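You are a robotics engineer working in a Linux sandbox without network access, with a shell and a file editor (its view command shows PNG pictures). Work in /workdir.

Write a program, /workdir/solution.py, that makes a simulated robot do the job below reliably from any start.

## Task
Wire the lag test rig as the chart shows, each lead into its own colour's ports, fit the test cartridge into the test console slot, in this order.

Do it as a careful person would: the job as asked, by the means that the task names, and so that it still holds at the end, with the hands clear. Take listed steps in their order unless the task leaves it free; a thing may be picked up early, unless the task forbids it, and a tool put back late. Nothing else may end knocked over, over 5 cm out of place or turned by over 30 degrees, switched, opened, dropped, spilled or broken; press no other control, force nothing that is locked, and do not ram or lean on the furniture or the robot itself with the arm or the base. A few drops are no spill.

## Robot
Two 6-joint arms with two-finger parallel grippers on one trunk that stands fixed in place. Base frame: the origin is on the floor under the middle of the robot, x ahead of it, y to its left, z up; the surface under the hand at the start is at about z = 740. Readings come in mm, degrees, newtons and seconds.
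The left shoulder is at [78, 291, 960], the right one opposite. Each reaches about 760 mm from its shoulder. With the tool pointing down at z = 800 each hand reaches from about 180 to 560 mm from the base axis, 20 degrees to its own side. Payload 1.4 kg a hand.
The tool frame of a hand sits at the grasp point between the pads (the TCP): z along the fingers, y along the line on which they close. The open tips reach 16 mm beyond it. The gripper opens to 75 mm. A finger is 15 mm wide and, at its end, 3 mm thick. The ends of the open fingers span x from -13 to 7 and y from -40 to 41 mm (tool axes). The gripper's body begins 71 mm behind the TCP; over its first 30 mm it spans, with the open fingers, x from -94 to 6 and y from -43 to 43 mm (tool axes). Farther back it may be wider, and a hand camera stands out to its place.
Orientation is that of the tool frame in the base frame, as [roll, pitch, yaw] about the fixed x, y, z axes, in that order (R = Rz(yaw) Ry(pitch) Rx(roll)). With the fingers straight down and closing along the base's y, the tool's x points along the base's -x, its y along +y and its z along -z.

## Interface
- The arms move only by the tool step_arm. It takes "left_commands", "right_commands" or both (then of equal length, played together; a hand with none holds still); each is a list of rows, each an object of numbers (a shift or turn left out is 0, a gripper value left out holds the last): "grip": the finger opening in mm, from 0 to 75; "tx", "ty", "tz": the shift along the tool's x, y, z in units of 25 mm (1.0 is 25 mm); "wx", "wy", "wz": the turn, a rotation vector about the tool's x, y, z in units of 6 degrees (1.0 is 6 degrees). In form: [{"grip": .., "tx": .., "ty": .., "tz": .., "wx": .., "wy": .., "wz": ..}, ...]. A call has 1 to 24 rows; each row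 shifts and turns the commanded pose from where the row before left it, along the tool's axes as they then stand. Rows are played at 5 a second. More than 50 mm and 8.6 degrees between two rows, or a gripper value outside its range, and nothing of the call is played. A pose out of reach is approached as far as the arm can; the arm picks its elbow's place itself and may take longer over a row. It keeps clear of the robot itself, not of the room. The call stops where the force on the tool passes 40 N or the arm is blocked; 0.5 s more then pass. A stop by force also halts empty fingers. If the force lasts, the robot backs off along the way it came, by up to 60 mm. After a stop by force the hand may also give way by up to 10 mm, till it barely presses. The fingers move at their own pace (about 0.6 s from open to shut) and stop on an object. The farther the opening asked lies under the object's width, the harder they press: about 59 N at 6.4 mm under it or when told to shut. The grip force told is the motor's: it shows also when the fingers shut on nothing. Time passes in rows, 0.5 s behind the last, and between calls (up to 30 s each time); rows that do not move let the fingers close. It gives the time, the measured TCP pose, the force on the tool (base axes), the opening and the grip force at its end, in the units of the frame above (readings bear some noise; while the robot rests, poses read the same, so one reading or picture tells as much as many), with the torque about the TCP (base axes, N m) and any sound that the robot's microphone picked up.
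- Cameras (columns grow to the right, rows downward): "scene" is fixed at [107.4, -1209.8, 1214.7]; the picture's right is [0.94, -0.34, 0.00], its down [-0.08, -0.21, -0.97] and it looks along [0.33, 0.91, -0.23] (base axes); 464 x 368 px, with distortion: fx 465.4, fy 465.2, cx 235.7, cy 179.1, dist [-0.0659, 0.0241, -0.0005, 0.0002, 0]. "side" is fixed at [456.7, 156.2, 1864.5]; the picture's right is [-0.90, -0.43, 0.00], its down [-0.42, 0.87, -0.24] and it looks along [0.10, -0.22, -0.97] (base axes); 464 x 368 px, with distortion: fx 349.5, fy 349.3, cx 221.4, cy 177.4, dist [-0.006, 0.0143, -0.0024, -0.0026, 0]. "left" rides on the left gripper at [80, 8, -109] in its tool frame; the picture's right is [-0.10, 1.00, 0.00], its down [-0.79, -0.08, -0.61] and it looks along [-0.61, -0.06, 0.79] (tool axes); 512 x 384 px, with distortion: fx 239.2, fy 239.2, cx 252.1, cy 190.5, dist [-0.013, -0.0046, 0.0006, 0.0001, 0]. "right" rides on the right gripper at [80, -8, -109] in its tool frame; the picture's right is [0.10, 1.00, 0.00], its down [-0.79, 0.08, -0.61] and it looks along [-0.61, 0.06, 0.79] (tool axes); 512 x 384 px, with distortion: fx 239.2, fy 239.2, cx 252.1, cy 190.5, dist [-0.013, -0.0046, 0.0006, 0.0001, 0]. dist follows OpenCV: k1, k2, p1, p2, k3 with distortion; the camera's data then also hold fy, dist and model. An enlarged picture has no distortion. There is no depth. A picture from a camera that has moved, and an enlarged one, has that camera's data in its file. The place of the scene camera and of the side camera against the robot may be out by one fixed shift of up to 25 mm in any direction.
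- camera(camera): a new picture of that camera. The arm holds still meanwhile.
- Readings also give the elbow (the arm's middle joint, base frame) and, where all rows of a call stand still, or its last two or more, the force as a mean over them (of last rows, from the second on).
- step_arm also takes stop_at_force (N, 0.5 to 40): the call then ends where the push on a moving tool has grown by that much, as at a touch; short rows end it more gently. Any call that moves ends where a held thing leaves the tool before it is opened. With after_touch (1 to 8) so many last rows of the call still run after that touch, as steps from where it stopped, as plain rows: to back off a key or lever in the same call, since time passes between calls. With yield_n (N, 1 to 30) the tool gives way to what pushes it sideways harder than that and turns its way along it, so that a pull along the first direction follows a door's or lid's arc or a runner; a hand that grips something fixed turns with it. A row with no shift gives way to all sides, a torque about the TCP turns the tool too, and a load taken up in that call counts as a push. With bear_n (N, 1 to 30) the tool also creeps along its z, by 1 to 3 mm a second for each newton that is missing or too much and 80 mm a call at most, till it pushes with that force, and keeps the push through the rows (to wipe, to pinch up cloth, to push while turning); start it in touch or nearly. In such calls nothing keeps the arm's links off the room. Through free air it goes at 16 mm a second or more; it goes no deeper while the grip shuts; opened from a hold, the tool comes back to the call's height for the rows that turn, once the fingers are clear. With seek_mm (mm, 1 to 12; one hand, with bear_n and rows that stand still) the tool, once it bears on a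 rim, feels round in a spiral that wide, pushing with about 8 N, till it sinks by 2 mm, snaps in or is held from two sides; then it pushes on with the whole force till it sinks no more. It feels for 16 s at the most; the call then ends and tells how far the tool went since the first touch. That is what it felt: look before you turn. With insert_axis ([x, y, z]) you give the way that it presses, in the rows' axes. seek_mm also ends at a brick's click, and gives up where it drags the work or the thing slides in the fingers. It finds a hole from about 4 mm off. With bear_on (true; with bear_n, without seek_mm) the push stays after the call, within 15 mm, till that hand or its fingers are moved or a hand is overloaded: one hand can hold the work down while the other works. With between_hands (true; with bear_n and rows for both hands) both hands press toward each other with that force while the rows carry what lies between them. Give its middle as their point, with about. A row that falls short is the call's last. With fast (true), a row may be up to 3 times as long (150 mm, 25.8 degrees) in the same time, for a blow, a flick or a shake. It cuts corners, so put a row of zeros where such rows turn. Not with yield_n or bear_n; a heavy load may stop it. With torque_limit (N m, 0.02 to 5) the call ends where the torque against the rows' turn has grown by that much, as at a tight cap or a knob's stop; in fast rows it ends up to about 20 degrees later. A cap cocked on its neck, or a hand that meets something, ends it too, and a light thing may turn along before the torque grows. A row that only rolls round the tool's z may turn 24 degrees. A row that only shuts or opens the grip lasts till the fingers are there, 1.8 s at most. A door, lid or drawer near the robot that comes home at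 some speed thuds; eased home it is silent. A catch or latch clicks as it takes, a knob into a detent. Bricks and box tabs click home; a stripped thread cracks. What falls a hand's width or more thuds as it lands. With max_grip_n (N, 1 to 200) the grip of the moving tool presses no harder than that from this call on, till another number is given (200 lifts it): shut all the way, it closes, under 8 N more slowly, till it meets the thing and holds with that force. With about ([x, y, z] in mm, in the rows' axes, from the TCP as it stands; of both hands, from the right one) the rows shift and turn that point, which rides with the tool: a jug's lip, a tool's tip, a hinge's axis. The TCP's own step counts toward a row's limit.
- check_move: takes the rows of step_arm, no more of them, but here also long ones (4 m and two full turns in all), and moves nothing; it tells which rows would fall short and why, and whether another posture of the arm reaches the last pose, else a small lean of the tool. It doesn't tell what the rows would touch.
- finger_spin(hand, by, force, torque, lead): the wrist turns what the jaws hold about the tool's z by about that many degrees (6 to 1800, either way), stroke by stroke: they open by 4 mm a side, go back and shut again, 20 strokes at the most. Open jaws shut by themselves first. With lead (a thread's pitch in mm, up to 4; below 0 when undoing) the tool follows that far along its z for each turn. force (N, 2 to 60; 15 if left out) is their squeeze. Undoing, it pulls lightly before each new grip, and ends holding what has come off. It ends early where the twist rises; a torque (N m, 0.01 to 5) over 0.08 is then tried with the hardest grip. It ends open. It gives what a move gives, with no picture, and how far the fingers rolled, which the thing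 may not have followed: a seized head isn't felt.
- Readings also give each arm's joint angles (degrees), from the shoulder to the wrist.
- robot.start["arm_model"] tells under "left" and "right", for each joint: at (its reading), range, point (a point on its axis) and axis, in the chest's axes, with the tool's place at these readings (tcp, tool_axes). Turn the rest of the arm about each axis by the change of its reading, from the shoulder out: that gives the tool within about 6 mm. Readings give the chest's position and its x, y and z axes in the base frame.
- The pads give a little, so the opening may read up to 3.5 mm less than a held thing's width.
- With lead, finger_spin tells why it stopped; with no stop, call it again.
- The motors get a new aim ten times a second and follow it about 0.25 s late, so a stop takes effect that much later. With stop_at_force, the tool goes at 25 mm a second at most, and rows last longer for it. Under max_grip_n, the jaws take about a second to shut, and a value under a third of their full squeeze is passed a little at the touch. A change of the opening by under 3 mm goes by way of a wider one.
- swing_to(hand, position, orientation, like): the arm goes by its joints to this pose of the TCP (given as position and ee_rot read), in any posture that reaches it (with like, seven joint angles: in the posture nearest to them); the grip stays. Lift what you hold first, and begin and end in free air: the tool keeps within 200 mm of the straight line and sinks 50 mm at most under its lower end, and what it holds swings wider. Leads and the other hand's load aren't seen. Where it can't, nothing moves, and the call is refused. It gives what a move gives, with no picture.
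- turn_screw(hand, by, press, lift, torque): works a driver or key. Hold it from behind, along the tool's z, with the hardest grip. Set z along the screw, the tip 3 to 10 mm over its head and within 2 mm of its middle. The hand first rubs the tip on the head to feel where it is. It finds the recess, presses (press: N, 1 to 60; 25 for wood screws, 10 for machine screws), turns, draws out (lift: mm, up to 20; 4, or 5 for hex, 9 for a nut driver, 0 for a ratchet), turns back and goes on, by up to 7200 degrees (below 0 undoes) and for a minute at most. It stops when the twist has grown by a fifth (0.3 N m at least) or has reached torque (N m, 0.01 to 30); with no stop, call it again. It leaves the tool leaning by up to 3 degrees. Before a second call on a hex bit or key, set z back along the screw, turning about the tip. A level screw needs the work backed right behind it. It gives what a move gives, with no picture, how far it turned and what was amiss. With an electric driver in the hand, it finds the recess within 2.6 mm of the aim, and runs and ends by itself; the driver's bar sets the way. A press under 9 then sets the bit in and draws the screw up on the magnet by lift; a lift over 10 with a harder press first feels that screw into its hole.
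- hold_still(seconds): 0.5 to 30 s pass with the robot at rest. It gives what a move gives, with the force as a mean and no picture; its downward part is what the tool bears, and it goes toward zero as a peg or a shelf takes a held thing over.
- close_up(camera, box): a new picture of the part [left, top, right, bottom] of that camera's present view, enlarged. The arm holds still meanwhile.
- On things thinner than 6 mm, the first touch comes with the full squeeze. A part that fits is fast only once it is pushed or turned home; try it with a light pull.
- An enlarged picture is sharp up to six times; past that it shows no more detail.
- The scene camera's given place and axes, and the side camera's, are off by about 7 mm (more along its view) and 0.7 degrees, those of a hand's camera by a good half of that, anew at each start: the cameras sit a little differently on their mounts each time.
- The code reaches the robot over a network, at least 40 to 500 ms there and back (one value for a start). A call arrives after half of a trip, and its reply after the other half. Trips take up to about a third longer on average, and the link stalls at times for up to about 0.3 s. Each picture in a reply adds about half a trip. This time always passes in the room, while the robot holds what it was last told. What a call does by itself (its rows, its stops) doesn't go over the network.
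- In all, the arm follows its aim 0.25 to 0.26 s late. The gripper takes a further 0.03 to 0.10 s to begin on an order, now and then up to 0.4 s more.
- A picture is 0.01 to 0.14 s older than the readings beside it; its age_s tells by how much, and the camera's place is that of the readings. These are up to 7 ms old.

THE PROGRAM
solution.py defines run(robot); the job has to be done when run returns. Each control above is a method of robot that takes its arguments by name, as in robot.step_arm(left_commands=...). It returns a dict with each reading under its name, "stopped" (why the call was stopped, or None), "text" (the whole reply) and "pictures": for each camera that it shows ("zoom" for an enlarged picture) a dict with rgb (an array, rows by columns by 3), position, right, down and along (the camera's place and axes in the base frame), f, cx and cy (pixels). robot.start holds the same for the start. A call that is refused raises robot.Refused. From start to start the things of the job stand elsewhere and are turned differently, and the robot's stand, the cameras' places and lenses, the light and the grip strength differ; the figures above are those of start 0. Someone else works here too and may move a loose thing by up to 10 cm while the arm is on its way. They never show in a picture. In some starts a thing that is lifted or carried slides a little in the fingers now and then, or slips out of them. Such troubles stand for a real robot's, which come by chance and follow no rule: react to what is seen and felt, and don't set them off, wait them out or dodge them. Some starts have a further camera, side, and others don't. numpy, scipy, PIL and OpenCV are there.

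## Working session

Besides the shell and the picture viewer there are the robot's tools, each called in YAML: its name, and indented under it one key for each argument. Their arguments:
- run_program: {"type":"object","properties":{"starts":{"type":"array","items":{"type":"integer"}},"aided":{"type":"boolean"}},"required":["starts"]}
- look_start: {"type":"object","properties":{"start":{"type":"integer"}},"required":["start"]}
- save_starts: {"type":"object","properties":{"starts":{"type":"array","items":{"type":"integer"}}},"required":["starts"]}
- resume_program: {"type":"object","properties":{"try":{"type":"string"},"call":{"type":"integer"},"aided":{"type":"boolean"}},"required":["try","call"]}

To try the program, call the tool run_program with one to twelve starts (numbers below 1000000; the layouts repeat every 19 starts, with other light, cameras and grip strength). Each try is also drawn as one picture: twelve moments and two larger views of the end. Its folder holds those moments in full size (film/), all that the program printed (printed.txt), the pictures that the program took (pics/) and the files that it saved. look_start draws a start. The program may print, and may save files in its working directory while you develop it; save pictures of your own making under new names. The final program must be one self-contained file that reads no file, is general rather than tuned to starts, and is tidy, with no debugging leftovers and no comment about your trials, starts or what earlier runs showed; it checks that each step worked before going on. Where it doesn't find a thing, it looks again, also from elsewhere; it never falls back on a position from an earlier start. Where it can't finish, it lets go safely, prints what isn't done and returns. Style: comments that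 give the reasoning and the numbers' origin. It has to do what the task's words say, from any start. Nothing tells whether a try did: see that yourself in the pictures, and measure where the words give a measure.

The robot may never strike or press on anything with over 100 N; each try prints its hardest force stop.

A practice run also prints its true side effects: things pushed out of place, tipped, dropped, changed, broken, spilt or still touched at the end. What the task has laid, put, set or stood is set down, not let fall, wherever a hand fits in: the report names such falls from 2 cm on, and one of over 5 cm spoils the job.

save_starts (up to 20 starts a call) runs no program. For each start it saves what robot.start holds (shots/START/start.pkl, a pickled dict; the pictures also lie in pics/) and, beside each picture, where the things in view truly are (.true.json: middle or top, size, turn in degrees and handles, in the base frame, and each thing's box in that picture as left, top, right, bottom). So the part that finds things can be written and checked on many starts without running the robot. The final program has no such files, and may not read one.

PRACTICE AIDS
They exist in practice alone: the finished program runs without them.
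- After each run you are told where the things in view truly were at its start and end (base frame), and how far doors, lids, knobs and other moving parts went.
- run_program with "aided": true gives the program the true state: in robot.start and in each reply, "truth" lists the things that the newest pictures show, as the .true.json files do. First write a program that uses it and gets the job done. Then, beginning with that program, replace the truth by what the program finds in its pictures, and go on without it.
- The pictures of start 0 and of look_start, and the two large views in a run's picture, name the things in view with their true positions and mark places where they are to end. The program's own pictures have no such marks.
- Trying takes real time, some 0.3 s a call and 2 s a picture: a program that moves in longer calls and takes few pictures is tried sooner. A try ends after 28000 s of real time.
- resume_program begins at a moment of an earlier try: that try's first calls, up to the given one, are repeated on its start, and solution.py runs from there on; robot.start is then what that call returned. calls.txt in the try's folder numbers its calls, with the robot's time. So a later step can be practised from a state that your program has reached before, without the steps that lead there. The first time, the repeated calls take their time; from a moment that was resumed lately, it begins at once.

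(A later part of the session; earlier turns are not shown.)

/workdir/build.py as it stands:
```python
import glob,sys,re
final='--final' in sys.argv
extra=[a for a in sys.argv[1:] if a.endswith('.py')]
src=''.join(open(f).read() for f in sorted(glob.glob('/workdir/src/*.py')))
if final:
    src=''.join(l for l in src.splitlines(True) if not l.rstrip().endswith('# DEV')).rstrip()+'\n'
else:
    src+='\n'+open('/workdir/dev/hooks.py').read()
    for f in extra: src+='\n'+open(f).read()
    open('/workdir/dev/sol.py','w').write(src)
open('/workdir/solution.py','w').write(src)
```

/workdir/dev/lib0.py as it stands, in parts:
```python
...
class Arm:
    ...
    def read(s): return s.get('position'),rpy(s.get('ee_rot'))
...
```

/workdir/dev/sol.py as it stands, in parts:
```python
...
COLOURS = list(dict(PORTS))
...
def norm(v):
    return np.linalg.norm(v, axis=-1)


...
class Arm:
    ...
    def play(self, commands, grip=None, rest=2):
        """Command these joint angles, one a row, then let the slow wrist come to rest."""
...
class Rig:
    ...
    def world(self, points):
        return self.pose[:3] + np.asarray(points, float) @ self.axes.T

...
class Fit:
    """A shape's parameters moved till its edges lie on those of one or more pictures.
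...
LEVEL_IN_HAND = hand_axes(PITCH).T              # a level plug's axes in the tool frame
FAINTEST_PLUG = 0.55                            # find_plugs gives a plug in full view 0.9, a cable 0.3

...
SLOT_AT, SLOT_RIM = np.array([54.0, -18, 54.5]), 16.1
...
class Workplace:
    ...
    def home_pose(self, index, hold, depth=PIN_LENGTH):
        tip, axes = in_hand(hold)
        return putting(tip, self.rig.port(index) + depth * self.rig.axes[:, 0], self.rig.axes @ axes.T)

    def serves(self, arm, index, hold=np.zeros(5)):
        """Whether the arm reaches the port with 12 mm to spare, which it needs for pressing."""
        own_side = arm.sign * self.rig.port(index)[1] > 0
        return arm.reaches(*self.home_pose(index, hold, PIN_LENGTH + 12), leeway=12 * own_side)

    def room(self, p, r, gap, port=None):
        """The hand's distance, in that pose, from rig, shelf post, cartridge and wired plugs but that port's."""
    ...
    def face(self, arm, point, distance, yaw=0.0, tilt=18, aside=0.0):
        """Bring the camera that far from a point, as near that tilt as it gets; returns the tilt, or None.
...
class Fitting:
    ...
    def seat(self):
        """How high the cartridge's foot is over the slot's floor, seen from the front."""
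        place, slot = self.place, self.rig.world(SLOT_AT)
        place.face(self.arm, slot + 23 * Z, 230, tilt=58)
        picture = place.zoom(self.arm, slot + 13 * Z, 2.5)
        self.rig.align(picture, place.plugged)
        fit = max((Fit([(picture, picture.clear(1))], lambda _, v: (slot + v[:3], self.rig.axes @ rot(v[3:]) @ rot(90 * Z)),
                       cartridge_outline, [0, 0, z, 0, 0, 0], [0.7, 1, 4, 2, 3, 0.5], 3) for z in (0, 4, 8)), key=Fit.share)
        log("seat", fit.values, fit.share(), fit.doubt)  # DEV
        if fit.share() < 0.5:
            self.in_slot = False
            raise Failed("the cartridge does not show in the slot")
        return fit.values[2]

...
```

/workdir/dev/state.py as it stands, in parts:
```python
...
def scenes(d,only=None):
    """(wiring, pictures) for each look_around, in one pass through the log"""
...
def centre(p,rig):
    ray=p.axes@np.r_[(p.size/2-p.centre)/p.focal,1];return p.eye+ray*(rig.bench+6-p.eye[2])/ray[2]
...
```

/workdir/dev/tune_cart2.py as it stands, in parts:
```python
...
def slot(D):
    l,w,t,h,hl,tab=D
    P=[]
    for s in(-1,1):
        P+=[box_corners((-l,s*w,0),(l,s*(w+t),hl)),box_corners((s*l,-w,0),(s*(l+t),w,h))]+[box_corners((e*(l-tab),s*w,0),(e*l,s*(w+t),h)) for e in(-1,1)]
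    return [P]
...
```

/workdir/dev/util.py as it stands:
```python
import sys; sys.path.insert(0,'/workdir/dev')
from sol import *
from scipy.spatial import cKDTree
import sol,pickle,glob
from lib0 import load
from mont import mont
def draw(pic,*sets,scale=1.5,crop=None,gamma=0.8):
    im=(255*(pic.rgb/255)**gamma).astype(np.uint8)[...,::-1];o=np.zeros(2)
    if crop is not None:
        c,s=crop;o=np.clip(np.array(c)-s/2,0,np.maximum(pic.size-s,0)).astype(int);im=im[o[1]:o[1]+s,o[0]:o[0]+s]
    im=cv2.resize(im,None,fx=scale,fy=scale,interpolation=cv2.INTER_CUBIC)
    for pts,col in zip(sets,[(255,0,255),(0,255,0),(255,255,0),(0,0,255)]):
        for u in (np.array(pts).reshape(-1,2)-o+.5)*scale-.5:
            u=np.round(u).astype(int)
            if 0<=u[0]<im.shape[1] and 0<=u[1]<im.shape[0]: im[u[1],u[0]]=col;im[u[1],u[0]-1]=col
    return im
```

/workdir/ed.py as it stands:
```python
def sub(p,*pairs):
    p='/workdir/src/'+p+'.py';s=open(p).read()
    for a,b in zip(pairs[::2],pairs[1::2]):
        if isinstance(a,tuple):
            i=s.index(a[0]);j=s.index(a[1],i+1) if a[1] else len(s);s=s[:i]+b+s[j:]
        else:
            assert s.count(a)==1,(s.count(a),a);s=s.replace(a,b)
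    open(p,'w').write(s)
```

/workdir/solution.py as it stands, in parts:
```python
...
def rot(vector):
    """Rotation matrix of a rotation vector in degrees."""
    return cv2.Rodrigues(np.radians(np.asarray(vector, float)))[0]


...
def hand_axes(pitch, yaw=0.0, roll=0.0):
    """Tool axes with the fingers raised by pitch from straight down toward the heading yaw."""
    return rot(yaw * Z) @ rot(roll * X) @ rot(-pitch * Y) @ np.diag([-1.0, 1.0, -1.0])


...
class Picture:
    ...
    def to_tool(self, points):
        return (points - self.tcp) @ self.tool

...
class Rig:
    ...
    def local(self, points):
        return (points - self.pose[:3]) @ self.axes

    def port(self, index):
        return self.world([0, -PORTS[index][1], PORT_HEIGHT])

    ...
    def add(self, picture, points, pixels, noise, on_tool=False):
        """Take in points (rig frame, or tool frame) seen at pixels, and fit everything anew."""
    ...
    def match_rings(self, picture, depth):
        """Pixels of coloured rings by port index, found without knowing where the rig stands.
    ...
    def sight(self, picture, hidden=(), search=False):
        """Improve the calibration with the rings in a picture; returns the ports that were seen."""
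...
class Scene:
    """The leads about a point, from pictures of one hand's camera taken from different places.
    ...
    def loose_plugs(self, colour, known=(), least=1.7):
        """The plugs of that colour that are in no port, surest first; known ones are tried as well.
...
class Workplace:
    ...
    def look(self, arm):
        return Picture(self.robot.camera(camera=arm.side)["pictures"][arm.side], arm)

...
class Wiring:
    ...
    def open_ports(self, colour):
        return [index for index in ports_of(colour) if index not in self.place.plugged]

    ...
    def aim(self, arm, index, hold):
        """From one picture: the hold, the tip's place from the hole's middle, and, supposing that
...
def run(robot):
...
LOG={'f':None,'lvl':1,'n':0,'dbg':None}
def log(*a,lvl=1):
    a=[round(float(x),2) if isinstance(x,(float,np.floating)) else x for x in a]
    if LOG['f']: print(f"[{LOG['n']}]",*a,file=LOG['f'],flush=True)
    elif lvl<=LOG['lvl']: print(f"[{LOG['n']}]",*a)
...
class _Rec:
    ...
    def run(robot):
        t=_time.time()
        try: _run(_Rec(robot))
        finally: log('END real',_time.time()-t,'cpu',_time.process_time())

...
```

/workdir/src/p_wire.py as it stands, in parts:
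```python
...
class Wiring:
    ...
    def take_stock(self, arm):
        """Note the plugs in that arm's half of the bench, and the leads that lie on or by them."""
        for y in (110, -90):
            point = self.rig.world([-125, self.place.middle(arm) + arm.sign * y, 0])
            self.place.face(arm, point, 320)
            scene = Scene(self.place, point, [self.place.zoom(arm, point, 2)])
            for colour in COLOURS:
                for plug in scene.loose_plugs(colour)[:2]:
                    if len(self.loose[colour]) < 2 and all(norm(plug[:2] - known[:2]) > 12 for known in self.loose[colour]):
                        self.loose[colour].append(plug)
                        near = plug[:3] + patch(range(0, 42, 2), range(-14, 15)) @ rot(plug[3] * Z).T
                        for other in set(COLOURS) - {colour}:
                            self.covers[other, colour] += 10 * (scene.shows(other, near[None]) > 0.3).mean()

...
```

```bash
cd /workdir && python3 - <<'EOF'
import sys;sys.path.insert(0,'dev')
from ed import sub
sub('c_picture','''    def to_tool(self, points):
        return (points - self.tcp) @ self.tool

''','')
sub('e_edges','np.linalg.inv(normal)))\n','np.linalg.inv(normal)))  # DEV\n')
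sub('m_job','''            picture = self.look(arm)
            seen = rig.sight(picture, search=True)
            log("first", arm.side, seen, rig.pose)  # DEV
            if len(seen) >= 5:
''','''            if len(rig.sight(self.look(arm))) >= 5:
''','''            seen = rig.sight(self.look(arm), search=True)
            log("survey", arm.side, seen, rig.pose)  # DEV
''','''            rig.sight(self.look(arm))
            log("survey", arm.side, rig.pose)  # DEV
''')
EOF
grep -n "\.sight(" src/*.py
cat > dev/lint.py <<'EOF'
import ast,collections,re,builtins
s=open('/workdir/solution.py').read();t=ast.parse(s)
loads=collections.Counter();attrs=collections.Counter()
for n in ast.walk(t):
    if isinstance(n,ast.Name) and isinstance(n.ctx,ast.Load): loads[n.id]+=1
    if isinstance(n,ast.Attribute) and isinstance(n.ctx,ast.Load): attrs[n.attr]+=1
glob=set(dir(builtins))
for n in t.body:
    names=[n.name] if isinstance(n,(ast.FunctionDef,ast.ClassDef)) else [a.asname or a.name for a in n.names] if isinstance(n,(ast.Import,ast.ImportFrom)) else [x.id for tg in getattr(n,'targets',[]) for x in ast.walk(tg) if isinstance(x,ast.Name)]
    glob|=set(names)
    for x in names:
        if not loads[x] and x!='run': print('unused global',x)
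funcs=[n for n in t.body if isinstance(n,ast.FunctionDef)]
for c in t.body:
    if isinstance(c,ast.ClassDef):
        for f in c.body:
            if isinstance(f,ast.FunctionDef):
                funcs.append(f)
                if not attrs[f.name] and not f.name.startswith('__'): print('unused method',c.name,f.name)
for n in ast.walk(t):
    if isinstance(n,ast.Attribute) and isinstance(n.ctx,ast.Store) and not attrs[n.attr]: print('unused attr',n.attr,n.lineno)
calls=collections.defaultdict(list)
for n in ast.walk(t):
    if isinstance(n,ast.Call): calls[getattr(n.func,'attr',getattr(n.func,'id',None))].append(n)
for f in funcs:
    st={x.id for x in ast.walk(f) if isinstance(x,ast.Name) and isinstance(x.ctx,ast.Store)}|{x.arg for x in ast.walk(f) if isinstance(x,ast.arg)}|{x.name for x in ast.walk(f) if isinstance(x,ast.FunctionDef) and x is not f}
    ld={x.id for x in ast.walk(f) if isinstance(x,ast.Name) and isinstance(x.ctx,ast.Load)}
    for x in st-ld-{'_','self'}: print('unused local',f.name,x)
    for x in ld-st-glob: print('UNDEFINED',f.name,x)
    for x in st&glob: print('shadows',f.name,x)
    args=[a.arg for a in f.args.args if a.arg!='self']
    for k,a in list(enumerate(args))[len(args)-len(f.args.defaults):]:
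        if not any(len(c.args)>k or any(kw.arg in(a,None) for kw in c.keywords) or any(isinstance(x,ast.Starred) for x in c.args) for c in calls[f.name]): print('default never overridden',f.name,a)
L=s.split('\n');print(len(L),'lines; over 120:',[i+1 for i,l in enumerate(L) if len(l)>120])
for m in re.finditer(r'\n{4,}|[^\n]\n\n?(def|class) ',s):
    ln=s[:m.start()].count('\n')
    if not L[ln].startswith('#'): print('spacing',ln+1)
EOF
python3 build.py --final && python3 dev/lint.py; python3 build.py
```

```text
src/m_job.py:162:            if len(rig.sight(self.look(arm))) >= 5:
src/m_job.py:172:            rig.sight(self.look(arm))
unused global PIN
unused global COLLAR
unused global RELIEF
unused attr force 281
default never overridden hand_axes roll
shadows outline run
default never overridden sight hidden
default never overridden sight search
UNDEFINED attempt trouble
default never overridden __init__ loose
unused local plug_in offset
2172 lines; over 120: [1503, 1546, 1853, 1964, 2087, 2112, 2113]
```

```bash
cd /workdir && python3 - <<'EOF'
import sys;sys.path.insert(0,'dev')
from ed import sub
sub('d_rig',('    def sight(self','        found = {}\n'),'''    def sight(self, picture):
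        """Improve the calibration with the rings in a picture; returns the ports that were seen."""
        depths = (0, -25, 25) if self.sightings else (0, -30, 30, -60, 60, -90, -120)
        rough = max((self.match_rings(picture, depth) for depth in depths), key=len)
        log("  rough", list(rough))  # DEV
        if rough:                               # this only brings the fit near enough for the fine search
            self.add(picture, [self.local(self.port(i)) for i in rough], list(rough.values()), 1.5)
            self.sightings.pop()
        elif not any(shot.arm is picture.arm for shot, *_ in self.sightings):
            return []
        clear = picture.clear(5)
''')
sub('b_arm','''reply[self.side + "_wrist_force"])\n''','''reply[self.side + "_wrist_force"])  # DEV\n''')
sub('a_head','def hand_axes(pitch, yaw=0.0, roll=0.0):','def hand_axes(pitch, yaw=0.0):',' @ rot(roll * X)','',
('"""Wire the lag','import collections'),'''"""Wire the lag test rig (seven leads, fourteen plugs), then fit the test cartridge.

The arms' readings are some degrees off, so the program first calibrates both arms on the rig's
own port rings, with the hand cameras. It stands the cartridge out of the leads' way and plans an
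order of the leads. Each plug is measured where it lies, again in the fingers, and is then steered
to its hole in an enlarged picture that shows pin and ring together. Only when all ports are seen
to hold their plugs does the cartridge go into its slot.

Lengths are mm, angles degrees, forces N. Sizes of things were measured in enlarged pictures;
where things stand is always found anew.
"""
''')
sub('e_edges','        run = np.r_[0,','        length = np.r_[0,','np.arange(0, run[-1], spacing)','np.arange(0, length[-1], spacing)','places % run[-1], run, v','places % length[-1], length, v')
sub('p_wire','hold, offset, miss = self.aim(arm, index, hold)','hold, _, miss = self.aim(arm, index, hold)','log("MISS", offset @','log("MISS", _ @')
EOF
python3 build.py --final; python3 dev/lint.py; awk 'length>120{print NR": "$0}' solution.py; python3 build.py
cat > dev/t51.py <<'EOF'
from state import *
sol.LOG['lvl']=0
orig=sol.find_plugs;S=[]
sol.FAINTEST_PLUG=0.1
def fp(*a):
    r=orig(*a);S.append([round(float(x[0]),2) for x in r]);return r[:0]
sol.find_plugs=fp
for w,col,pics in scenes('025_start57'):
    s=Scene(w.place,centre(pics[0],w.rig),pics)
    if col: s.loose_plugs(col);print(col,len(w.open_ports(col)),S[-3:])
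EOF
cd dev && python3 t51.py
```

```text
unused global PIN
unused global COLLAR
unused global RELIEF
UNDEFINED attempt trouble
default never overridden __init__ loose
2173 lines; over 120: [1504, 1547, 1854, 1965, 2088, 2113, 2114]
1504:         for cost, spot in sorted(((cost + more, spot) for (cost, spot), more in zip(spots, crowded)), key=lambda s: s[0]):
1547:                     if len(self.loose[colour]) < 2 and all(norm(plug[:2] - known[:2]) > 12 for known in self.loose[colour]):
1854:         if hold is None or not self.place.serves(arm, index, hold) or self.place.room(*self.place.home_pose(index, hold), 12) < 0.5:
1965:             slid = max((Fit(view, carried_in, cartridge_outline, self.hold + [x, 0, z, 0, 0, 0], [3, 0.4, 3, 0.5, 3, 0.5], 4)
2088:                 arm.play([start + lead + size * (1 - a / 15) * np.array([0, 0, 0, np.cos(a), np.sin(a), np.sin(1.5 * a)])
2113:         fit = max((Fit([(picture, picture.clear(1))], lambda _, v: (slot + v[:3], self.rig.axes @ rot(v[3:]) @ rot(90 * Z)),
2114:                        cartridge_outline, [0, 0, z, 0, 0, 0], [0.7, 1, 4, 2, 3, 0.5], 3) for z in (0, 4, 8)), key=Fit.share)
yellow 2 [[1.1, 1.1, 0.68, 0.66], [1.1, 1.1, 0.74, 0.72], [1.1, 1.1, 0.76, 0.71]]
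yellow 1 [[1.1, 0.73, 0.68, 0.64], [0.98, 0.74, 0.71, 0.65], [1.1, 0.72, 0.68, 0.64]]
purple 2 [[1.05, 1.04, 0.58, 0.55], [1.05, 1.05, 0.72, 0.61], [1.0, 0.99, 0.6, 0.54]]
purple 1 [[1.04, 0.65, 0.64, 0.59], [1.07, 0.69, 0.68, 0.62], [0.96, 0.64, 0.58, 0.58]]
white 2 [[1.02, 1.01, 0.65, 0.55], [1.05, 1.04, 0.7, 0.65], [1.02, 0.97, 0.65, 0.62]]
white 1 [[1.03, 0.58, 0.58, 0.55], [1.02, 0.68, 0.61, 0.58], [1.03, 0.71, 0.65, 0.61]]
black 2 [[0.98, 0.96, 0.63, 0.54], [0.91, 0.86, 0.64, 0.63], [1.02, 1.02, 0.65, 0.59]]
black 1 [[0.95, 0.73, 0.67, 0.54], [0.9, 0.75, 0.69, 0.59], [1.02, 0.62, 0.59, 0.53]]
blue 2 [[1.05, 1.05, 0.69, 0.61], [1.02, 1.01, 0.75, 0.64], [1.01, 1.01, 0.74, 0.72]]
blue 1 [[1.05, 0.65, 0.62, 0.58], [0.99, 0.7, 0.66, 0.65], [1.06, 0.71, 0.62, 0.59]]
green 2 [[1.05, 0.97, 0.57, 0.57], [1.04, 0.99, 0.66, 0.6], [1.05, 0.85, 0.69, 0.56]]
green 1 [[1.07, 0.6, 0.57, 0.52], [1.01, 0.69, 0.53, 0.5], [1.08, 0.71, 0.63, 0.56]]
red 2 [[1.06, 1.05, 0.74, 0.72], [1.04, 1.03, 0.84, 0.74], [1.02, 1.01, 0.76, 0.74]]
red 1 [[1.05, 0.73, 0.65, 0.64], [1.03, 0.82, 0.75, 0.63], [0.92, 0.87, 0.79, 0.77]]
red 1 [[1.07, 0.69, 0.65, 0.65], [1.01, 0.75, 0.69, 0.63], [1.05, 0.86, 0.71, 0.7]]
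```

```bash
cd /workdir && python3 - <<'EOF'
import sys;sys.path.insert(0,'dev')
from ed import sub
sub('f_plug','# find_plugs gives a plug in full view 0.9, a cable 0.3','# half of what a plug in full view scores in find_plugs')
sub('n_grasp','''        for cost, spot in sorted(((cost + more, spot) for (cost, spot), more in zip(spots, crowded)), key=lambda s: s[0]):
''','''        spots = [(cost + more, spot) for (cost, spot), more in zip(spots, crowded)]
        for cost, spot in sorted(spots, key=lambda item: item[0]):
''')
sub('p_wire','''                for plug in scene.loose_plugs(colour)[:2]:
                    if len(self.loose[colour]) < 2 and all(norm(plug[:2] - known[:2]) > 12 for known in self.loose[colour]):
                        self.loose[colour].append(plug)
''','''                for plug in scene.loose_plugs(colour)[:2]:
                    if len(known) < 2 and all(norm(plug[:2] - other[:2]) > 12 for other in known):
                        known.append(plug)
''','''            for colour in COLOURS:
                for plug in scene.loose''','''            for colour, known in self.loose.items():
                for plug in scene.loose''',
'''        if hold is None or not self.place.serves(arm, index, hold) or self.place.room(*self.place.home_pose(index, hold), 12) < 0.5:
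''','''        if (hold is None or not self.place.serves(arm, index, hold)
                or self.place.room(*self.place.home_pose(index, hold), 12) < 0.5):
''')
sub('r_fit','''self.hold + [x, 0, z, 0, 0, 0], [3, 0.4, 3, 0.5, 3, 0.5], 4)
                        for x in (-6, 0, 6) for z in (-6, 0)), key=Fit.share)''','''self.hold + [x, 0, z, 0, 0, 0],
                            [3, 0.4, 3, 0.5, 3, 0.5], 4) for x in (-6, 0, 6) for z in (-6, 0)), key=Fit.share)''',
'''                arm.play([start + lead + size * (1 - a / 15) * np.array([0, 0, 0, np.cos(a), np.sin(a), np.sin(1.5 * a)])
                          for a in range(16)])''','''                arm.play([start + lead + size * (1 - a / 15) * np.r_[0, 0, 0, np.cos(a), np.sin(a), np.sin(1.5 * a)]
                          for a in range(16)])''',
'''        place, slot = self.place, self.rig.world(SLOT_AT)
        place.face(''','''        def seated(_, values):
            return slot + values[:3], self.rig.axes @ rot(values[3:]) @ rot(90 * Z)

        place, slot = self.place, self.rig.world(SLOT_AT)
        place.face(''',
('        fit = max((Fit([(picture, picture.clear(1))], lambda','        log("seat"'),
'''        fit = max((Fit([(picture, picture.clear(1))], seated, cartridge_outline, [0, 0, z, 0, 0, 0],
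                       [0.7, 1, 4, 2, 3, 0.5], 3) for z in (0, 4, 8)), key=Fit.share)
''')
EOF
python3 build.py --final; python3 dev/lint.py; python3 build.py
```

```text
unused global PIN
unused global COLLAR
unused global RELIEF
UNDEFINED attempt trouble
default never overridden __init__ loose
2178 lines; over 120: []
```

run_program:
  starts: [92,88,81,64,66,67,68,70,71,72,113,79]

```text
start 92: the program ran to its end; ended at 908 s after 578 calls; force stops 0; side effects: none; picture: runs/027_start92/film.png
truly, at the start (base frame, mm): yellow lead middle [341.0, 240.0, 743.0]; yellow plug middle [450.0, 276.0, 746.0], turned -83.0 degrees; yellow plug middle [455.0, 230.0, 746.0], turned -83.0 degrees; white lead middle [307.0, 316.0, 743.0]; white plug middle [414.0, 356.0, 746.0], turned -81.0 degrees; white plug middle [421.0, 310.0, 746.0], turned -81.0 degrees; green lead middle [256.0, 15.0, 743.0]; green plug middle [358.0, 67.0, 746.0], turned -74.0 degrees; green plug middle [371.0, 20.0, 746.0], turned -76.0 degrees; blue lead middle [330.0, 167.0, 743.0]; blue plug middle [443.0, 183.0, 746.0], turned -93.0 degrees; blue plug middle [441.0, 137.0, 746.0], turned -93.0 degrees; red lead middle [346.0, 71.0, 743.0]; red plug middle [459.0, 55.0, 746.0], turned -110.0 degrees; red plug middle [444.0, 12.0, 746.0], turned -110.0 degrees; black lead middle [281.0, -234.0, 743.0]
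truly, at the end (base frame, mm): yellow lead middle [392.0, 309.0, 757.0]; yellow plug middle [498.0, 388.0, 770.0], turned -90.0 degrees; yellow plug middle [498.0, 253.0, 770.0], turned -90.0 degrees; white lead middle [391.0, 292.0, 756.0]; white plug middle [498.0, 352.0, 770.0], turned -91.0 degrees; white plug middle [498.0, 219.0, 770.0], turned -91.0 degrees; green lead middle [392.0, 88.0, 755.0]; green plug middle [498.0, 169.0, 770.0], turned -89.0 degrees; green plug middle [498.0, 31.0, 770.0], turned -89.0 degrees; blue lead middle [392.0, 74.0, 756.0]; blue plug middle [498.0, 135.0, 770.0], turned -90.0 degrees; blue plug middle [498.0, -3.0, 770.0], turned -91.0 degrees; red lead middle [393.0, 44.0, 760.0]; red plug middle [498.0, 101.0, 770.0], turned -91.0 degrees; red plug middle [498.0, -37.0, 770.0], turned -90.0 degrees; black lead middle [390.0, -166.0, 757.0]
next_plug: the fingers have shut beside the green lead, or on more than it
All leads are wired and the cartridge is fitted.

start 88: the program ran to its end; ended at 1149 s after 692 calls; force stops 0; side effects: none; picture: runs/027_start88/film.png
truly, at the start (base frame, mm): yellow lead middle [268.0, 214.0, 743.0]; yellow plug middle [377.0, 250.0, 746.0], turned -83.0 degrees; yellow plug middle [382.0, 205.0, 746.0], turned -83.0 degrees; white lead middle [259.0, 296.0, 743.0]; white plug middle [362.0, 347.0, 746.0], turned -75.0 degrees; white plug middle [373.0, 302.0, 746.0], turned -75.0 degrees; green lead middle [268.0, 95.0, 743.0]; green plug middle [381.0, 79.0, 746.0], turned -110.0 degrees; green plug middle [365.0, 35.0, 746.0], turned -110.0 degrees; blue lead middle [348.0, 143.0, 743.0]; blue plug middle [462.0, 140.0, 746.0], turned -103.0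 degrees; blue plug middle [452.0, 95.0, 746.0], turned -103.0 degrees; red lead middle [284.0, -9.0, 743.0]; red plug middle [397.0, -28.0, 746.0], turned -111.0 degrees; red plug middle [380.0, -71.0, 746.0], turned -111.0 degrees; black lead middle [357.0, -341.0, 743.0]
truly, at the end (base frame, mm): yellow lead middle [391.0, 324.0, 756.0]; yellow plug middle [498.0, 388.0, 770.0], turned -90.0 degrees; yellow plug middle [498.0, 253.0, 770.0], turned -91.0 degrees; white lead middle [391.0, 284.0, 755.0]; white plug middle [498.0, 352.0, 770.0], turned -91.0 degrees; white plug middle [498.0, 219.0, 770.0], turned -90.0 degrees; green lead middle [391.0, 89.0, 757.0]; green plug middle [498.0, 169.0, 770.0], turned -89.0 degrees; green plug middle [498.0, 31.0, 770.0], turned -90.0 degrees; blue lead middle [392.0, 73.0, 756.0]; blue plug middle [498.0, 135.0, 770.0], turned -89.0 degrees; blue plug middle [498.0, -3.0, 770.0], turned -91.0 degrees; red lead middle [390.0, 32.0, 759.0]; red plug middle [498.0, 101.0, 770.0], turned -90.0 degrees; red plug middle [498.0, -37.0, 770.0], turned -89.0 degrees; black lead middle [389.0, -154.0, 757.0]
All leads are wired and the cartridge is fitted.

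start 81: the program ran to its end; ended at 1228 s after 830 calls; force stops 0; side effects: none; picture: runs/027_start81/film.png
truly, at the start (base frame, mm): yellow lead middle [334.0, 267.0, 743.0]; yellow plug middle [448.0, 274.0, 746.0], turned -98.0 degrees; yellow plug middle [441.0, 228.0, 746.0], turned -98.0 degrees; white lead middle [371.0, 330.0, 745.0]; white plug middle [440.0, 425.0, 746.0], turned -65.0 degrees; white plug middle [459.0, 383.0, 746.0], turned -65.0 degrees; green lead middle [331.0, 36.0, 744.0]; green plug middle [430.0, 83.0, 746.0], turned -79.0 degrees; green plug middle [448.0, 45.0, 746.0], turned -77.0 degrees; blue lead middle [324.0, 176.0, 743.0]; blue plug middle [439.0, 172.0, 746.0], turned -104.0 degrees; blue plug middle [428.0, 127.0, 746.0], turned -104.0 degrees; red lead middle [350.0, 22.0, 745.0]; red plug middle [460.0, -10.0, 746.0], turned -115.0 degrees; red plug middle [442.0, -46.0, 746.0], turned -118.0 degrees; black lead middle [350.0, -284.0, 743.0]
truly, at the end (base frame, mm): yellow lead middle [392.0, 310.0, 756.0]; yellow plug middle [497.0, 388.0, 770.0], turned -89.0 degrees; yellow plug middle [498.0, 253.0, 770.0], turned -91.0 degrees; white lead middle [390.0, 289.0, 757.0]; white plug middle [498.0, 352.0, 770.0], turned -91.0 degrees; white plug middle [498.0, 219.0, 770.0], turned -90.0 degrees; green lead middle [392.0, 100.0, 757.0]; green plug middle [498.0, 169.0, 770.0], turned -90.0 degrees; green plug middle [498.0, 31.0, 770.0], turned -89.0 degrees; blue lead middle [390.0, 66.0, 756.0]; blue plug middle [497.0, 135.0, 770.0], turned -90.0 degrees; blue plug middle [497.0, -3.0, 770.0], turned -90.0 degrees; red lead middle [391.0, 32.0, 756.0]; red plug middle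 [498.0, 101.0, 770.0], turned -90.0 degrees; red plug middle [498.0, -37.0, 770.0], turned -90.0 degrees; black lead middle [391.0, -170.0, 755.0]
next_plug: the fingers have shut beside the green lead, or on more than it
next_plug: the fingers have shut beside the green lead, or on more than it
next_plug: the fingers have shut beside the green lead, or on more than it
next_plug: another lead has come up with the plug
All leads are wired and the cartridge is fitted.

start 64: the program ran to its end; ended at 1101 s after 737 calls; force stops 0; side effects: none; picture: runs/027_start64/film.png
truly, at the start (base frame, mm): yellow lead middle [333.0, 233.0, 744.0]; yellow plug middle [442.0, 244.0, 746.0], turned -89.0 degrees; yellow plug middle [447.0, 226.0, 746.0], turned -85.0 degrees; white lead middle [331.0, 292.0, 744.0]; white plug middle [431.0, 357.0, 746.0], turned -67.0 degrees; white plug middle [437.0, 313.0, 746.0], turned -65.0 degrees; green lead middle [296.0, 11.0, 743.0]; green plug middle [399.0, 61.0, 746.0], turned -76.0 degrees; green plug middle [411.0, 17.0, 746.0], turned -76.0 degrees; blue lead middle [383.0, 126.0, 743.0]; blue plug middle [492.0, 161.0, 746.0], turned -84.0 degrees; blue plug middle [497.0, 115.0, 746.0], turned -84.0 degrees; red lead middle [385.0, -84.0, 743.0]; red plug middle [480.0, -19.0, 746.0], turned -67.0 degrees; red plug middle [498.0, -61.0, 746.0], turned -67.0 degrees; black lead middle [335.0, -323.0, 743.0]
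truly, at the end (base frame, mm): yellow lead middle [441.0, 322.0, 755.0]; yellow plug middle [548.0, 388.0, 770.0], turned -91.0 degrees; yellow plug middle [548.0, 253.0, 770.0], turned -90.0 degrees; white lead middle [445.0, 289.0, 764.0]; white plug middle [548.0, 219.0, 770.0], turned -90.0 degrees; white plug middle [547.0, 352.0, 770.0], turned 88.0 degrees; green lead middle [442.0, 90.0, 757.0]; green plug middle [548.0, 169.0, 770.0], turned -90.0 degrees; green plug middle [548.0, 31.0, 770.0], turned -91.0 degrees; blue lead middle [442.0, 76.0, 755.0]; blue plug middle [548.0, 135.0, 770.0], turned -90.0 degrees; blue plug middle [548.0, -3.0, 770.0], turned -91.0 degrees; red lead middle [441.0, 33.0, 758.0]; red plug middle [548.0, 101.0, 770.0], turned -89.0 degrees; red plug middle [548.0, -37.0, 770.0], turned -90.0 degrees; black lead middle [438.0, -154.0, 757.0]
next_plug: another lead has come up with the plug
next_plug: another lead has come up with the plug
next_plug: another lead has come up with the plug
next_plug: the fingers have shut beside the white lead, or on more than it
All leads are wired and the cartridge is fitted.

start 66: the program ran to its end; ended at 1093 s after 701 calls; force stops 0; side effects: none; picture: runs/027_start66/film.png
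truly, at the start (base frame, mm): yellow lead middle [347.0, 239.0, 743.0]; yellow plug middle [456.0, 204.0, 746.0], turned -120.0 degrees; yellow plug middle [433.0, 164.0, 746.0], turned -120.0 degrees; white lead middle [395.0, 294.0, 743.0]; white plug middle [509.0, 299.0, 746.0], turned -99.0 degrees; white plug middle [502.0, 253.0, 746.0], turned -99.0 degrees; green lead middle [325.0, -26.0, 744.0]; green plug middle [429.0, 28.0, 746.0], turned -71.0 degrees; green plug middle [435.0, -15.0, 746.0], turned -75.0 degrees; blue lead middle [393.0, 135.0, 743.0]; blue plug middle [507.0, 136.0, 746.0], turned -101.0 degrees; blue plug middle [498.0, 91.0, 746.0], turned -101.0 degrees; red lead middle [388.0, -63.0, 743.0]; red plug middle [503.0, -59.0, 746.0], turned -95.0 degrees; red plug middle [495.0, -104.0, 746.0], turned -101.0 degrees; black lead middle [302.0, -328.0, 743.0]
truly, at the end (base frame, mm): yellow lead middle [441.0, 261.0, 756.0]; yellow plug middle [547.0, 338.0, 770.0], turned -90.0 degrees; yellow plug middle [548.0, 203.0, 770.0], turned -90.0 degrees; white lead middle [441.0, 245.0, 756.0]; white plug middle [548.0, 302.0, 769.0], turned -90.0 degrees; white plug middle [548.0, 169.0, 770.0], turned -90.0 degrees; green lead middle [441.0, 47.0, 756.0]; green plug middle [548.0, 119.0, 770.0], turned -90.0 degrees; green plug middle [548.0, -19.0, 770.0], turned -91.0 degrees; blue lead middle [440.0, 17.0, 757.0]; blue plug middle [548.0, 85.0, 770.0], turned -90.0 degrees; blue plug middle [548.0, -53.0, 770.0], turned -90.0 degrees; red lead middle [441.0, -19.0, 755.0]; red plug middle [548.0, 51.0, 770.0], turned -90.0 degrees; red plug middle [547.0, -87.0, 770.0], turned -90.0 degrees; black lead middle [439.0, -211.0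, 756.0]
next_plug: the fingers have shut beside the green lead, or on more than it
All leads are wired and the cartridge is fitted.

start 67: the program ran to its end; ended at 1008 s after 672 calls; force stops 0; side effects: none; picture: runs/027_start67/film.png
truly, at the start (base frame, mm): yellow lead middle [392.0, 116.0, 743.0]; yellow plug middle [495.0, 166.0, 746.0], turned -76.0 degrees; yellow plug middle [507.0, 121.0, 746.0], turned -76.0 degrees; white lead middle [373.0, 225.0, 743.0]; white plug middle [484.0, 253.0, 746.0], turned -88.0 degrees; white plug middle [486.0, 207.0, 746.0], turned -88.0 degrees; green lead middle [332.0, -35.0, 743.0]; green plug middle [444.0, -9.0, 746.0], turned -88.0 degrees; green plug middle [445.0, -55.0, 746.0], turned -88.0 degrees; blue lead middle [274.0, 151.0, 743.0]; blue plug middle [386.0, 177.0, 746.0], turned -88.0 degrees; blue plug middle [387.0, 130.0, 746.0], turned -90.0 degrees; red lead middle [359.0, -168.0, 743.0]; red plug middle [467.0, -129.0, 746.0], turned -82.0 degrees; red plug middle [474.0, -174.0, 746.0], turned -82.0 degrees; black lead middle [395.0, -426.0, 743.0]
truly, at the end (base frame, mm): yellow lead middle [441.0, 209.0, 757.0]; yellow plug middle [548.0, 288.0, 770.0], turned -90.0 degrees; yellow plug middle [547.0, 153.0, 770.0], turned -90.0 degrees; white lead middle [441.0, 191.0, 756.0]; white plug middle [548.0, 252.0, 770.0], turned -90.0 degrees; white plug middle [548.0, 119.0, 770.0], turned -90.0 degrees; green lead middle [441.0, -3.0, 755.0]; green plug middle [548.0, 69.0, 770.0], turned -90.0 degrees; green plug middle [548.0, -69.0, 770.0], turned -90.0 degrees; blue lead middle [441.0, -37.0, 757.0]; blue plug middle [548.0, 35.0, 770.0],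 turned -90.0 degrees; blue plug middle [547.0, -103.0, 770.0], turned -90.0 degrees; red lead middle [441.0, -69.0, 756.0]; red plug middle [548.0, 1.0, 770.0], turned -89.0 degrees; red plug middle [548.0, -137.0, 770.0], turned -90.0 degrees; black lead middle [438.0, -257.0, 756.0]
next_plug: right arm: stopped in row 8 (right hand): the held thing left the tool; the commanded pose is now the measured one
All leads are wired and the cartridge is fitted.

start 68: the program ran to its end; ended at 1071 s after 674 calls; force stops 0; side effects: none; picture: runs/027_start68/film.png
truly, at the start (base frame, mm): yellow lead middle [315.0, 249.0, 743.0]; yellow plug middle [426.0, 278.0, 746.0], turned -87.0 degrees; yellow plug middle [429.0, 232.0, 746.0], turned -87.0 degrees; white lead middle [400.0, 300.0, 743.0]; white plug middle [496.0, 306.0, 746.0], turned -74.0 degrees; white plug middle [508.0, 261.0, 746.0], turned -74.0 degrees; green lead middle [274.0, 85.0, 743.0]; green plug middle [388.0, 90.0, 746.0], turned -99.0 degrees; green plug middle [381.0, 44.0, 746.0], turned -99.0 degrees; blue lead middle [344.0, 152.0, 743.0]; blue plug middle [457.0, 175.0, 746.0], turned -90.0 degrees; blue plug middle [456.0, 129.0, 746.0], turned -90.0 degrees; red lead middle [383.0, -97.0, 743.0]; red plug middle [477.0, -32.0, 746.0], turned -67.0 degrees; red plug middle [495.0, -74.0, 746.0], turned -67.0 degrees; black lead middle [359.0, -290.0, 743.0]
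truly, at the end (base frame, mm): yellow lead middle [441.0, 317.0, 757.0]; yellow plug middle [548.0, 388.0, 770.0], turned -91.0 degrees; yellow plug middle [548.0, 253.0, 770.0], turned -90.0 degrees; white lead middle [450.0, 311.0, 757.0]; white plug middle [548.0, 352.0, 770.0], turned -90.0 degrees; white plug middle [548.0, 219.0, 770.0], turned -90.0 degrees; green lead middle [441.0, 101.0, 757.0]; green plug middle [548.0, 169.0, 770.0], turned -90.0 degrees; green plug middle [548.0, 31.0, 770.0], turned -91.0 degrees; blue lead middle [440.0, 66.0, 756.0]; blue plug middle [548.0, 135.0, 770.0], turned -90.0 degrees; blue plug middle [547.0, -3.0, 770.0], turned -90.0 degrees; red lead middle [440.0, 32.0, 755.0]; red plug middle [547.0, 101.0, 770.0], turned -90.0 degrees; red plug middle [548.0, -37.0, 770.0], turned -90.0 degrees; black lead middle [439.0, -154.0, 755.0]
All leads are wired and the cartridge is fitted.

start 70: the program ran to its end; ended at 1103 s after 720 calls; force stops 0; side effects: none; picture: runs/027_start70/film.png
truly, at the start (base frame, mm): yellow lead middle [378.0, 179.0, 745.0]; yellow plug middle [466.0, 258.0, 746.0], turned -60.0 degrees; yellow plug middle [490.0, 202.0, 746.0], turned -63.0 degrees; white lead middle [327.0, 363.0, 743.0]; white plug middle [441.0, 353.0, 746.0], turned -107.0 degrees; white plug middle [428.0, 309.0, 746.0], turned -107.0 degrees; green lead middle [348.0, 22.0, 743.0]; green plug middle [455.0, 63.0, 746.0], turned -80.0 degrees; green plug middle [462.0, 18.0, 746.0], turned -80.0 degrees; blue lead middle [403.0, 188.0, 745.0]; blue plug middle [514.0, 165.0, 747.0], turned 88.0 degrees; blue plug middle [466.0, 106.0, 746.0], turned 27.0 degrees; red lead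 middle [364.0, -105.0, 748.0]; red plug middle [454.0, -35.0, 746.0], turned -67.0 degrees; red plug middle [472.0, -77.0, 746.0], turned -67.0 degrees; black lead middle [372.0, -327.0, 743.0]
truly, at the end (base frame, mm): yellow lead middle [452.0, 298.0, 757.0]; yellow plug middle [548.0, 388.0, 770.0], turned -89.0 degrees; yellow plug middle [548.0, 253.0, 770.0], turned -90.0 degrees; white lead middle [467.0, 241.0, 758.0]; white plug middle [548.0, 352.0, 770.0], turned -90.0 degrees; white plug middle [547.0, 219.0, 770.0], turned -90.0 degrees; green lead middle [441.0, 103.0, 758.0]; green plug middle [548.0, 169.0, 770.0], turned -90.0 degrees; green plug middle [548.0, 31.0, 770.0], turned -91.0 degrees; blue lead middle [470.0, 96.0, 758.0]; blue plug middle [548.0, 135.0, 770.0], turned 90.0 degrees; blue plug middle [548.0, -2.0, 770.0], turned 88.0 degrees; red lead middle [441.0, 29.0, 757.0]; red plug middle [547.0, 101.0, 770.0], turned -89.0 degrees; red plug middle [548.0, -37.0, 770.0], turned -90.0 degrees; black lead middle [441.0, -171.0, 755.0]
All leads are wired and the cartridge is fitted.

start 71: the program ran to its end; ended at 1268 s after 825 calls; force stops 0; side effects: none; picture: runs/027_start71/film.png
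truly, at the start (base frame, mm): yellow lead middle [326.0, 186.0, 743.0]; yellow plug middle [440.0, 195.0, 746.0], turned -97.0 degrees; yellow plug middle [434.0, 149.0, 746.0], turned -97.0 degrees; white lead middle [404.0, 306.0, 743.0]; white plug middle [507.0, 355.0, 746.0], turned -76.0 degrees; white plug middle [518.0, 310.0, 746.0], turned -76.0 degrees; green lead middle [320.0, 7.0, 743.0]; green plug middle [429.0, -3.0, 746.0], turned -105.0 degrees; green plug middle [430.0, -26.0, 746.0], turned -99.0 degrees; blue lead middle [378.0, 66.0, 743.0]; blue plug middle [489.0, 100.0, 746.0], turned -84.0 degrees; blue plug middle [491.0, 55.0, 746.0], turned -87.0 degrees; red lead middle [281.0, -121.0, 743.0]; red plug middle [385.0, -75.0, 746.0], turned -76.0 degrees; red plug middle [396.0, -120.0, 746.0], turned -77.0 degrees; black lead middle [404.0, -324.0, 743.0]
truly, at the end (base frame, mm): yellow lead middle [441.0, 266.0, 756.0]; yellow plug middle [547.0, 338.0, 770.0], turned -90.0 degrees; yellow plug middle [548.0, 203.0, 770.0], turned -89.0 degrees; white lead middle [442.0, 249.0, 755.0]; white plug middle [548.0, 302.0, 770.0], turned -90.0 degrees; white plug middle [548.0, 169.0, 770.0], turned -90.0 degrees; green lead middle [441.0, 48.0, 755.0]; green plug middle [548.0, 119.0, 770.0], turned -90.0 degrees; green plug middle [548.0, -19.0, 770.0], turned -90.0 degrees; blue lead middle [443.0, 23.0, 759.0]; blue plug middle [548.0, 85.0, 770.0], turned -90.0 degrees; blue plug middle [548.0, -53.0, 770.0], turned -90.0 degrees; red lead middle [441.0, -15.0, 757.0]; red plug middle [548.0, 51.0, 770.0], turned -90.0 degrees; red plug middle [548.0, -87.0, 770.0], turned -91.0 degrees; black lead middle [438.0, -207.0,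 755.0]
next_plug: the fingers have shut beside the blue lead, or on more than it
All leads are wired and the cartridge is fitted.

start 72: the program ran to its end; ended at 949 s after 611 calls; force stops 0; side effects: none; picture: runs/027_start72/film.png
truly, at the start (base frame, mm): yellow lead middle [364.0, 214.0, 743.0]; yellow plug middle [473.0, 250.0, 746.0], turned -83.0 degrees; yellow plug middle [478.0, 204.0, 746.0], turned -83.0 degrees; white lead middle [385.0, 340.0, 743.0]; white plug middle [498.0, 355.0, 746.0], turned -94.0 degrees; white plug middle [495.0, 309.0, 746.0], turned -94.0 degrees; green lead middle [315.0, 45.0, 744.0]; green plug middle [421.0, 89.0, 746.0], turned -85.0 degrees; green plug middle [431.0, 33.0, 746.0], turned -80.0 degrees; blue lead middle [373.0, 145.0, 743.0]; blue plug middle [484.0, 172.0, 746.0], turned -88.0 degrees; blue plug middle [485.0, 126.0, 746.0], turned -88.0 degrees; red lead middle [395.0, 79.0, 743.0]; red plug middle [511.0, 79.0, 746.0], turned -104.0 degrees; red plug middle [498.0, 35.0, 746.0], turned -97.0 degrees; black lead middle [242.0, -293.0, 742.0]
truly, at the end (base frame, mm): yellow lead middle [442.0, 308.0, 759.0]; yellow plug middle [548.0, 388.0, 770.0], turned -90.0 degrees; yellow plug middle [548.0, 253.0, 770.0], turned -90.0 degrees; white lead middle [441.0, 291.0, 756.0]; white plug middle [548.0, 352.0, 770.0], turned -90.0 degrees; white plug middle [548.0, 219.0, 770.0], turned -90.0 degrees; green lead middle [442.0, 88.0, 756.0]; green plug middle [548.0, 169.0, 770.0], turned -89.0 degrees; green plug middle [548.0, 31.0, 770.0], turned -90.0 degrees; blue lead middle [441.0, 73.0, 757.0]; blue plug middle [548.0, 135.0, 770.0], turned -91.0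 degrees; blue plug middle [548.0, -3.0, 770.0], turned -90.0 degrees; red lead middle [441.0, 33.0, 756.0]; red plug middle [548.0, 101.0, 770.0], turned -90.0 degrees; red plug middle [548.0, -37.0, 770.0], turned -90.0 degrees; black lead middle [439.0, -154.0, 756.0]
All leads are wired and the cartridge is fitted.

start 113: the program ran to its end; ended at 1261 s after 798 calls; force stops 0; side effects: none; picture: runs/027_start113/film.png
truly, at the start (base frame, mm): yellow lead middle [394.0, 154.0, 743.0]; yellow plug middle [500.0, 197.0, 746.0], turned -79.0 degrees; yellow plug middle [508.0, 152.0, 746.0], turned -79.0 degrees; white lead middle [383.0, 333.0, 743.0]; white plug middle [500.0, 323.0, 746.0], turned -124.0 degrees; white plug middle [474.0, 286.0, 746.0], turned -124.0 degrees; green lead middle [357.0, -3.0, 744.0]; green plug middle [466.0, 8.0, 746.0], turned -97.0 degrees; green plug middle [472.0, -34.0, 746.0], turned -96.0 degrees; blue lead middle [361.0, 52.0, 744.0]; blue plug middle [474.0, 100.0, 746.0], turned -75.0 degrees; blue plug middle [463.0, 62.0, 746.0], turned -66.0 degrees; red lead middle [314.0, -128.0, 743.0]; red plug middle [415.0, -75.0, 746.0], turned -74.0 degrees; red plug middle [428.0, -119.0, 746.0], turned -74.0 degrees; black lead middle [387.0, -323.0, 743.0]
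truly, at the end (base frame, mm): yellow lead middle [453.0, 263.0, 759.0]; yellow plug middle [548.0, 203.0, 770.0], turned -89.0 degrees; yellow plug middle [547.0, 338.0, 770.0], turned -89.0 degrees; white lead middle [442.0, 222.0, 758.0]; white plug middle [548.0, 302.0, 770.0], turned -90.0 degrees; white plug middle [548.0, 169.0, 770.0], turned -90.0 degrees; green lead middle [441.0, 52.0, 755.0]; green plug middle [548.0, 119.0, 770.0], turned -89.0 degrees; green plug middle [548.0, -19.0, 770.0], turned -90.0 degrees; blue lead middle [441.0, 15.0, 756.0]; blue plug middle [548.0, 85.0, 770.0], turned -90.0 degrees; blue plug middle [548.0, -53.0, 770.0], turned -90.0 degrees; red lead middle [441.0, -17.0, 756.0]; red plug middle [548.0, 51.0, 770.0], turned -90.0 degrees; red plug middle [548.0, -87.0, 770.0], turned -90.0 degrees; black lead middle [439.0, -205.0, 755.0]
next_plug: the fingers have shut beside the purple lead, or on more than it
next_plug: right arm: stopped in row 7 (right hand): the held thing left the tool; the commanded pose is now the measured one
All leads are wired and the cartridge is fitted.

start 79: the program ran to its end; ended at 1074 s after 597 calls; force stops 0; side effects: none; picture: runs/027_start79/film.png
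truly, at the start (base frame, mm): yellow lead middle [322.0, 145.0, 743.0]; yellow plug middle [418.0, 207.0, 746.0], turned -69.0 degrees; yellow plug middle [435.0, 164.0, 746.0], turned -69.0 degrees; white lead middle [349.0, 359.0, 743.0]; white plug middle [455.0, 316.0, 746.0], turned -124.0 degrees; white plug middle [429.0, 278.0, 746.0], turned -124.0 degrees; green lead middle [350.0, -4.0, 744.0]; green plug middle [461.0, 12.0, 746.0], turned -89.0 degrees; green plug middle [463.0, -32.0, 746.0], turned -94.0 degrees; blue lead middle [398.0, 37.0, 743.0]; blue plug middle [496.0, 97.0, 746.0], turned -70.0 degrees; blue plug middle [511.0, 52.0, 746.0], turned -71.0 degrees; red lead middle [391.0, -86.0, 743.0]; red plug middle [503.0, -64.0, 746.0], turned -91.0 degrees; red plug middle [502.0, -110.0, 746.0], turned -91.0 degrees; black lead middle [386.0, -292.0, 743.0]
truly, at the end (base frame, mm): yellow lead middle [441.0, 260.0, 757.0]; yellow plug middle [548.0, 338.0, 770.0], turned -90.0 degrees; yellow plug middle [548.0, 203.0, 770.0], turned -90.0 degrees; white lead middle [442.0, 246.0, 756.0]; white plug middle [548.0, 302.0, 770.0], turned -90.0 degrees; white plug middle [548.0, 169.0, 770.0], turned -90.0 degrees; green lead middle [441.0, 40.0, 757.0]; green plug middle [548.0, 119.0, 770.0], turned -89.0 degrees; green plug middle [548.0, -19.0, 770.0], turned -90.0 degrees; blue lead middle [443.0, 20.0, 756.0]; blue plug middle [548.0, 85.0, 770.0], turned -90.0 degrees; blue plug middle [548.0, -53.0, 770.0], turned -91.0 degrees; red lead middle [441.0, -16.0, 757.0]; red plug middle [548.0, 51.0, 770.0], turned -89.0 degrees; red plug middle [548.0, -87.0, 770.0], turned -90.0 degrees; black lead middle [440.0, -220.0,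 755.0]
All leads are wired and the cartridge is fitted.
```

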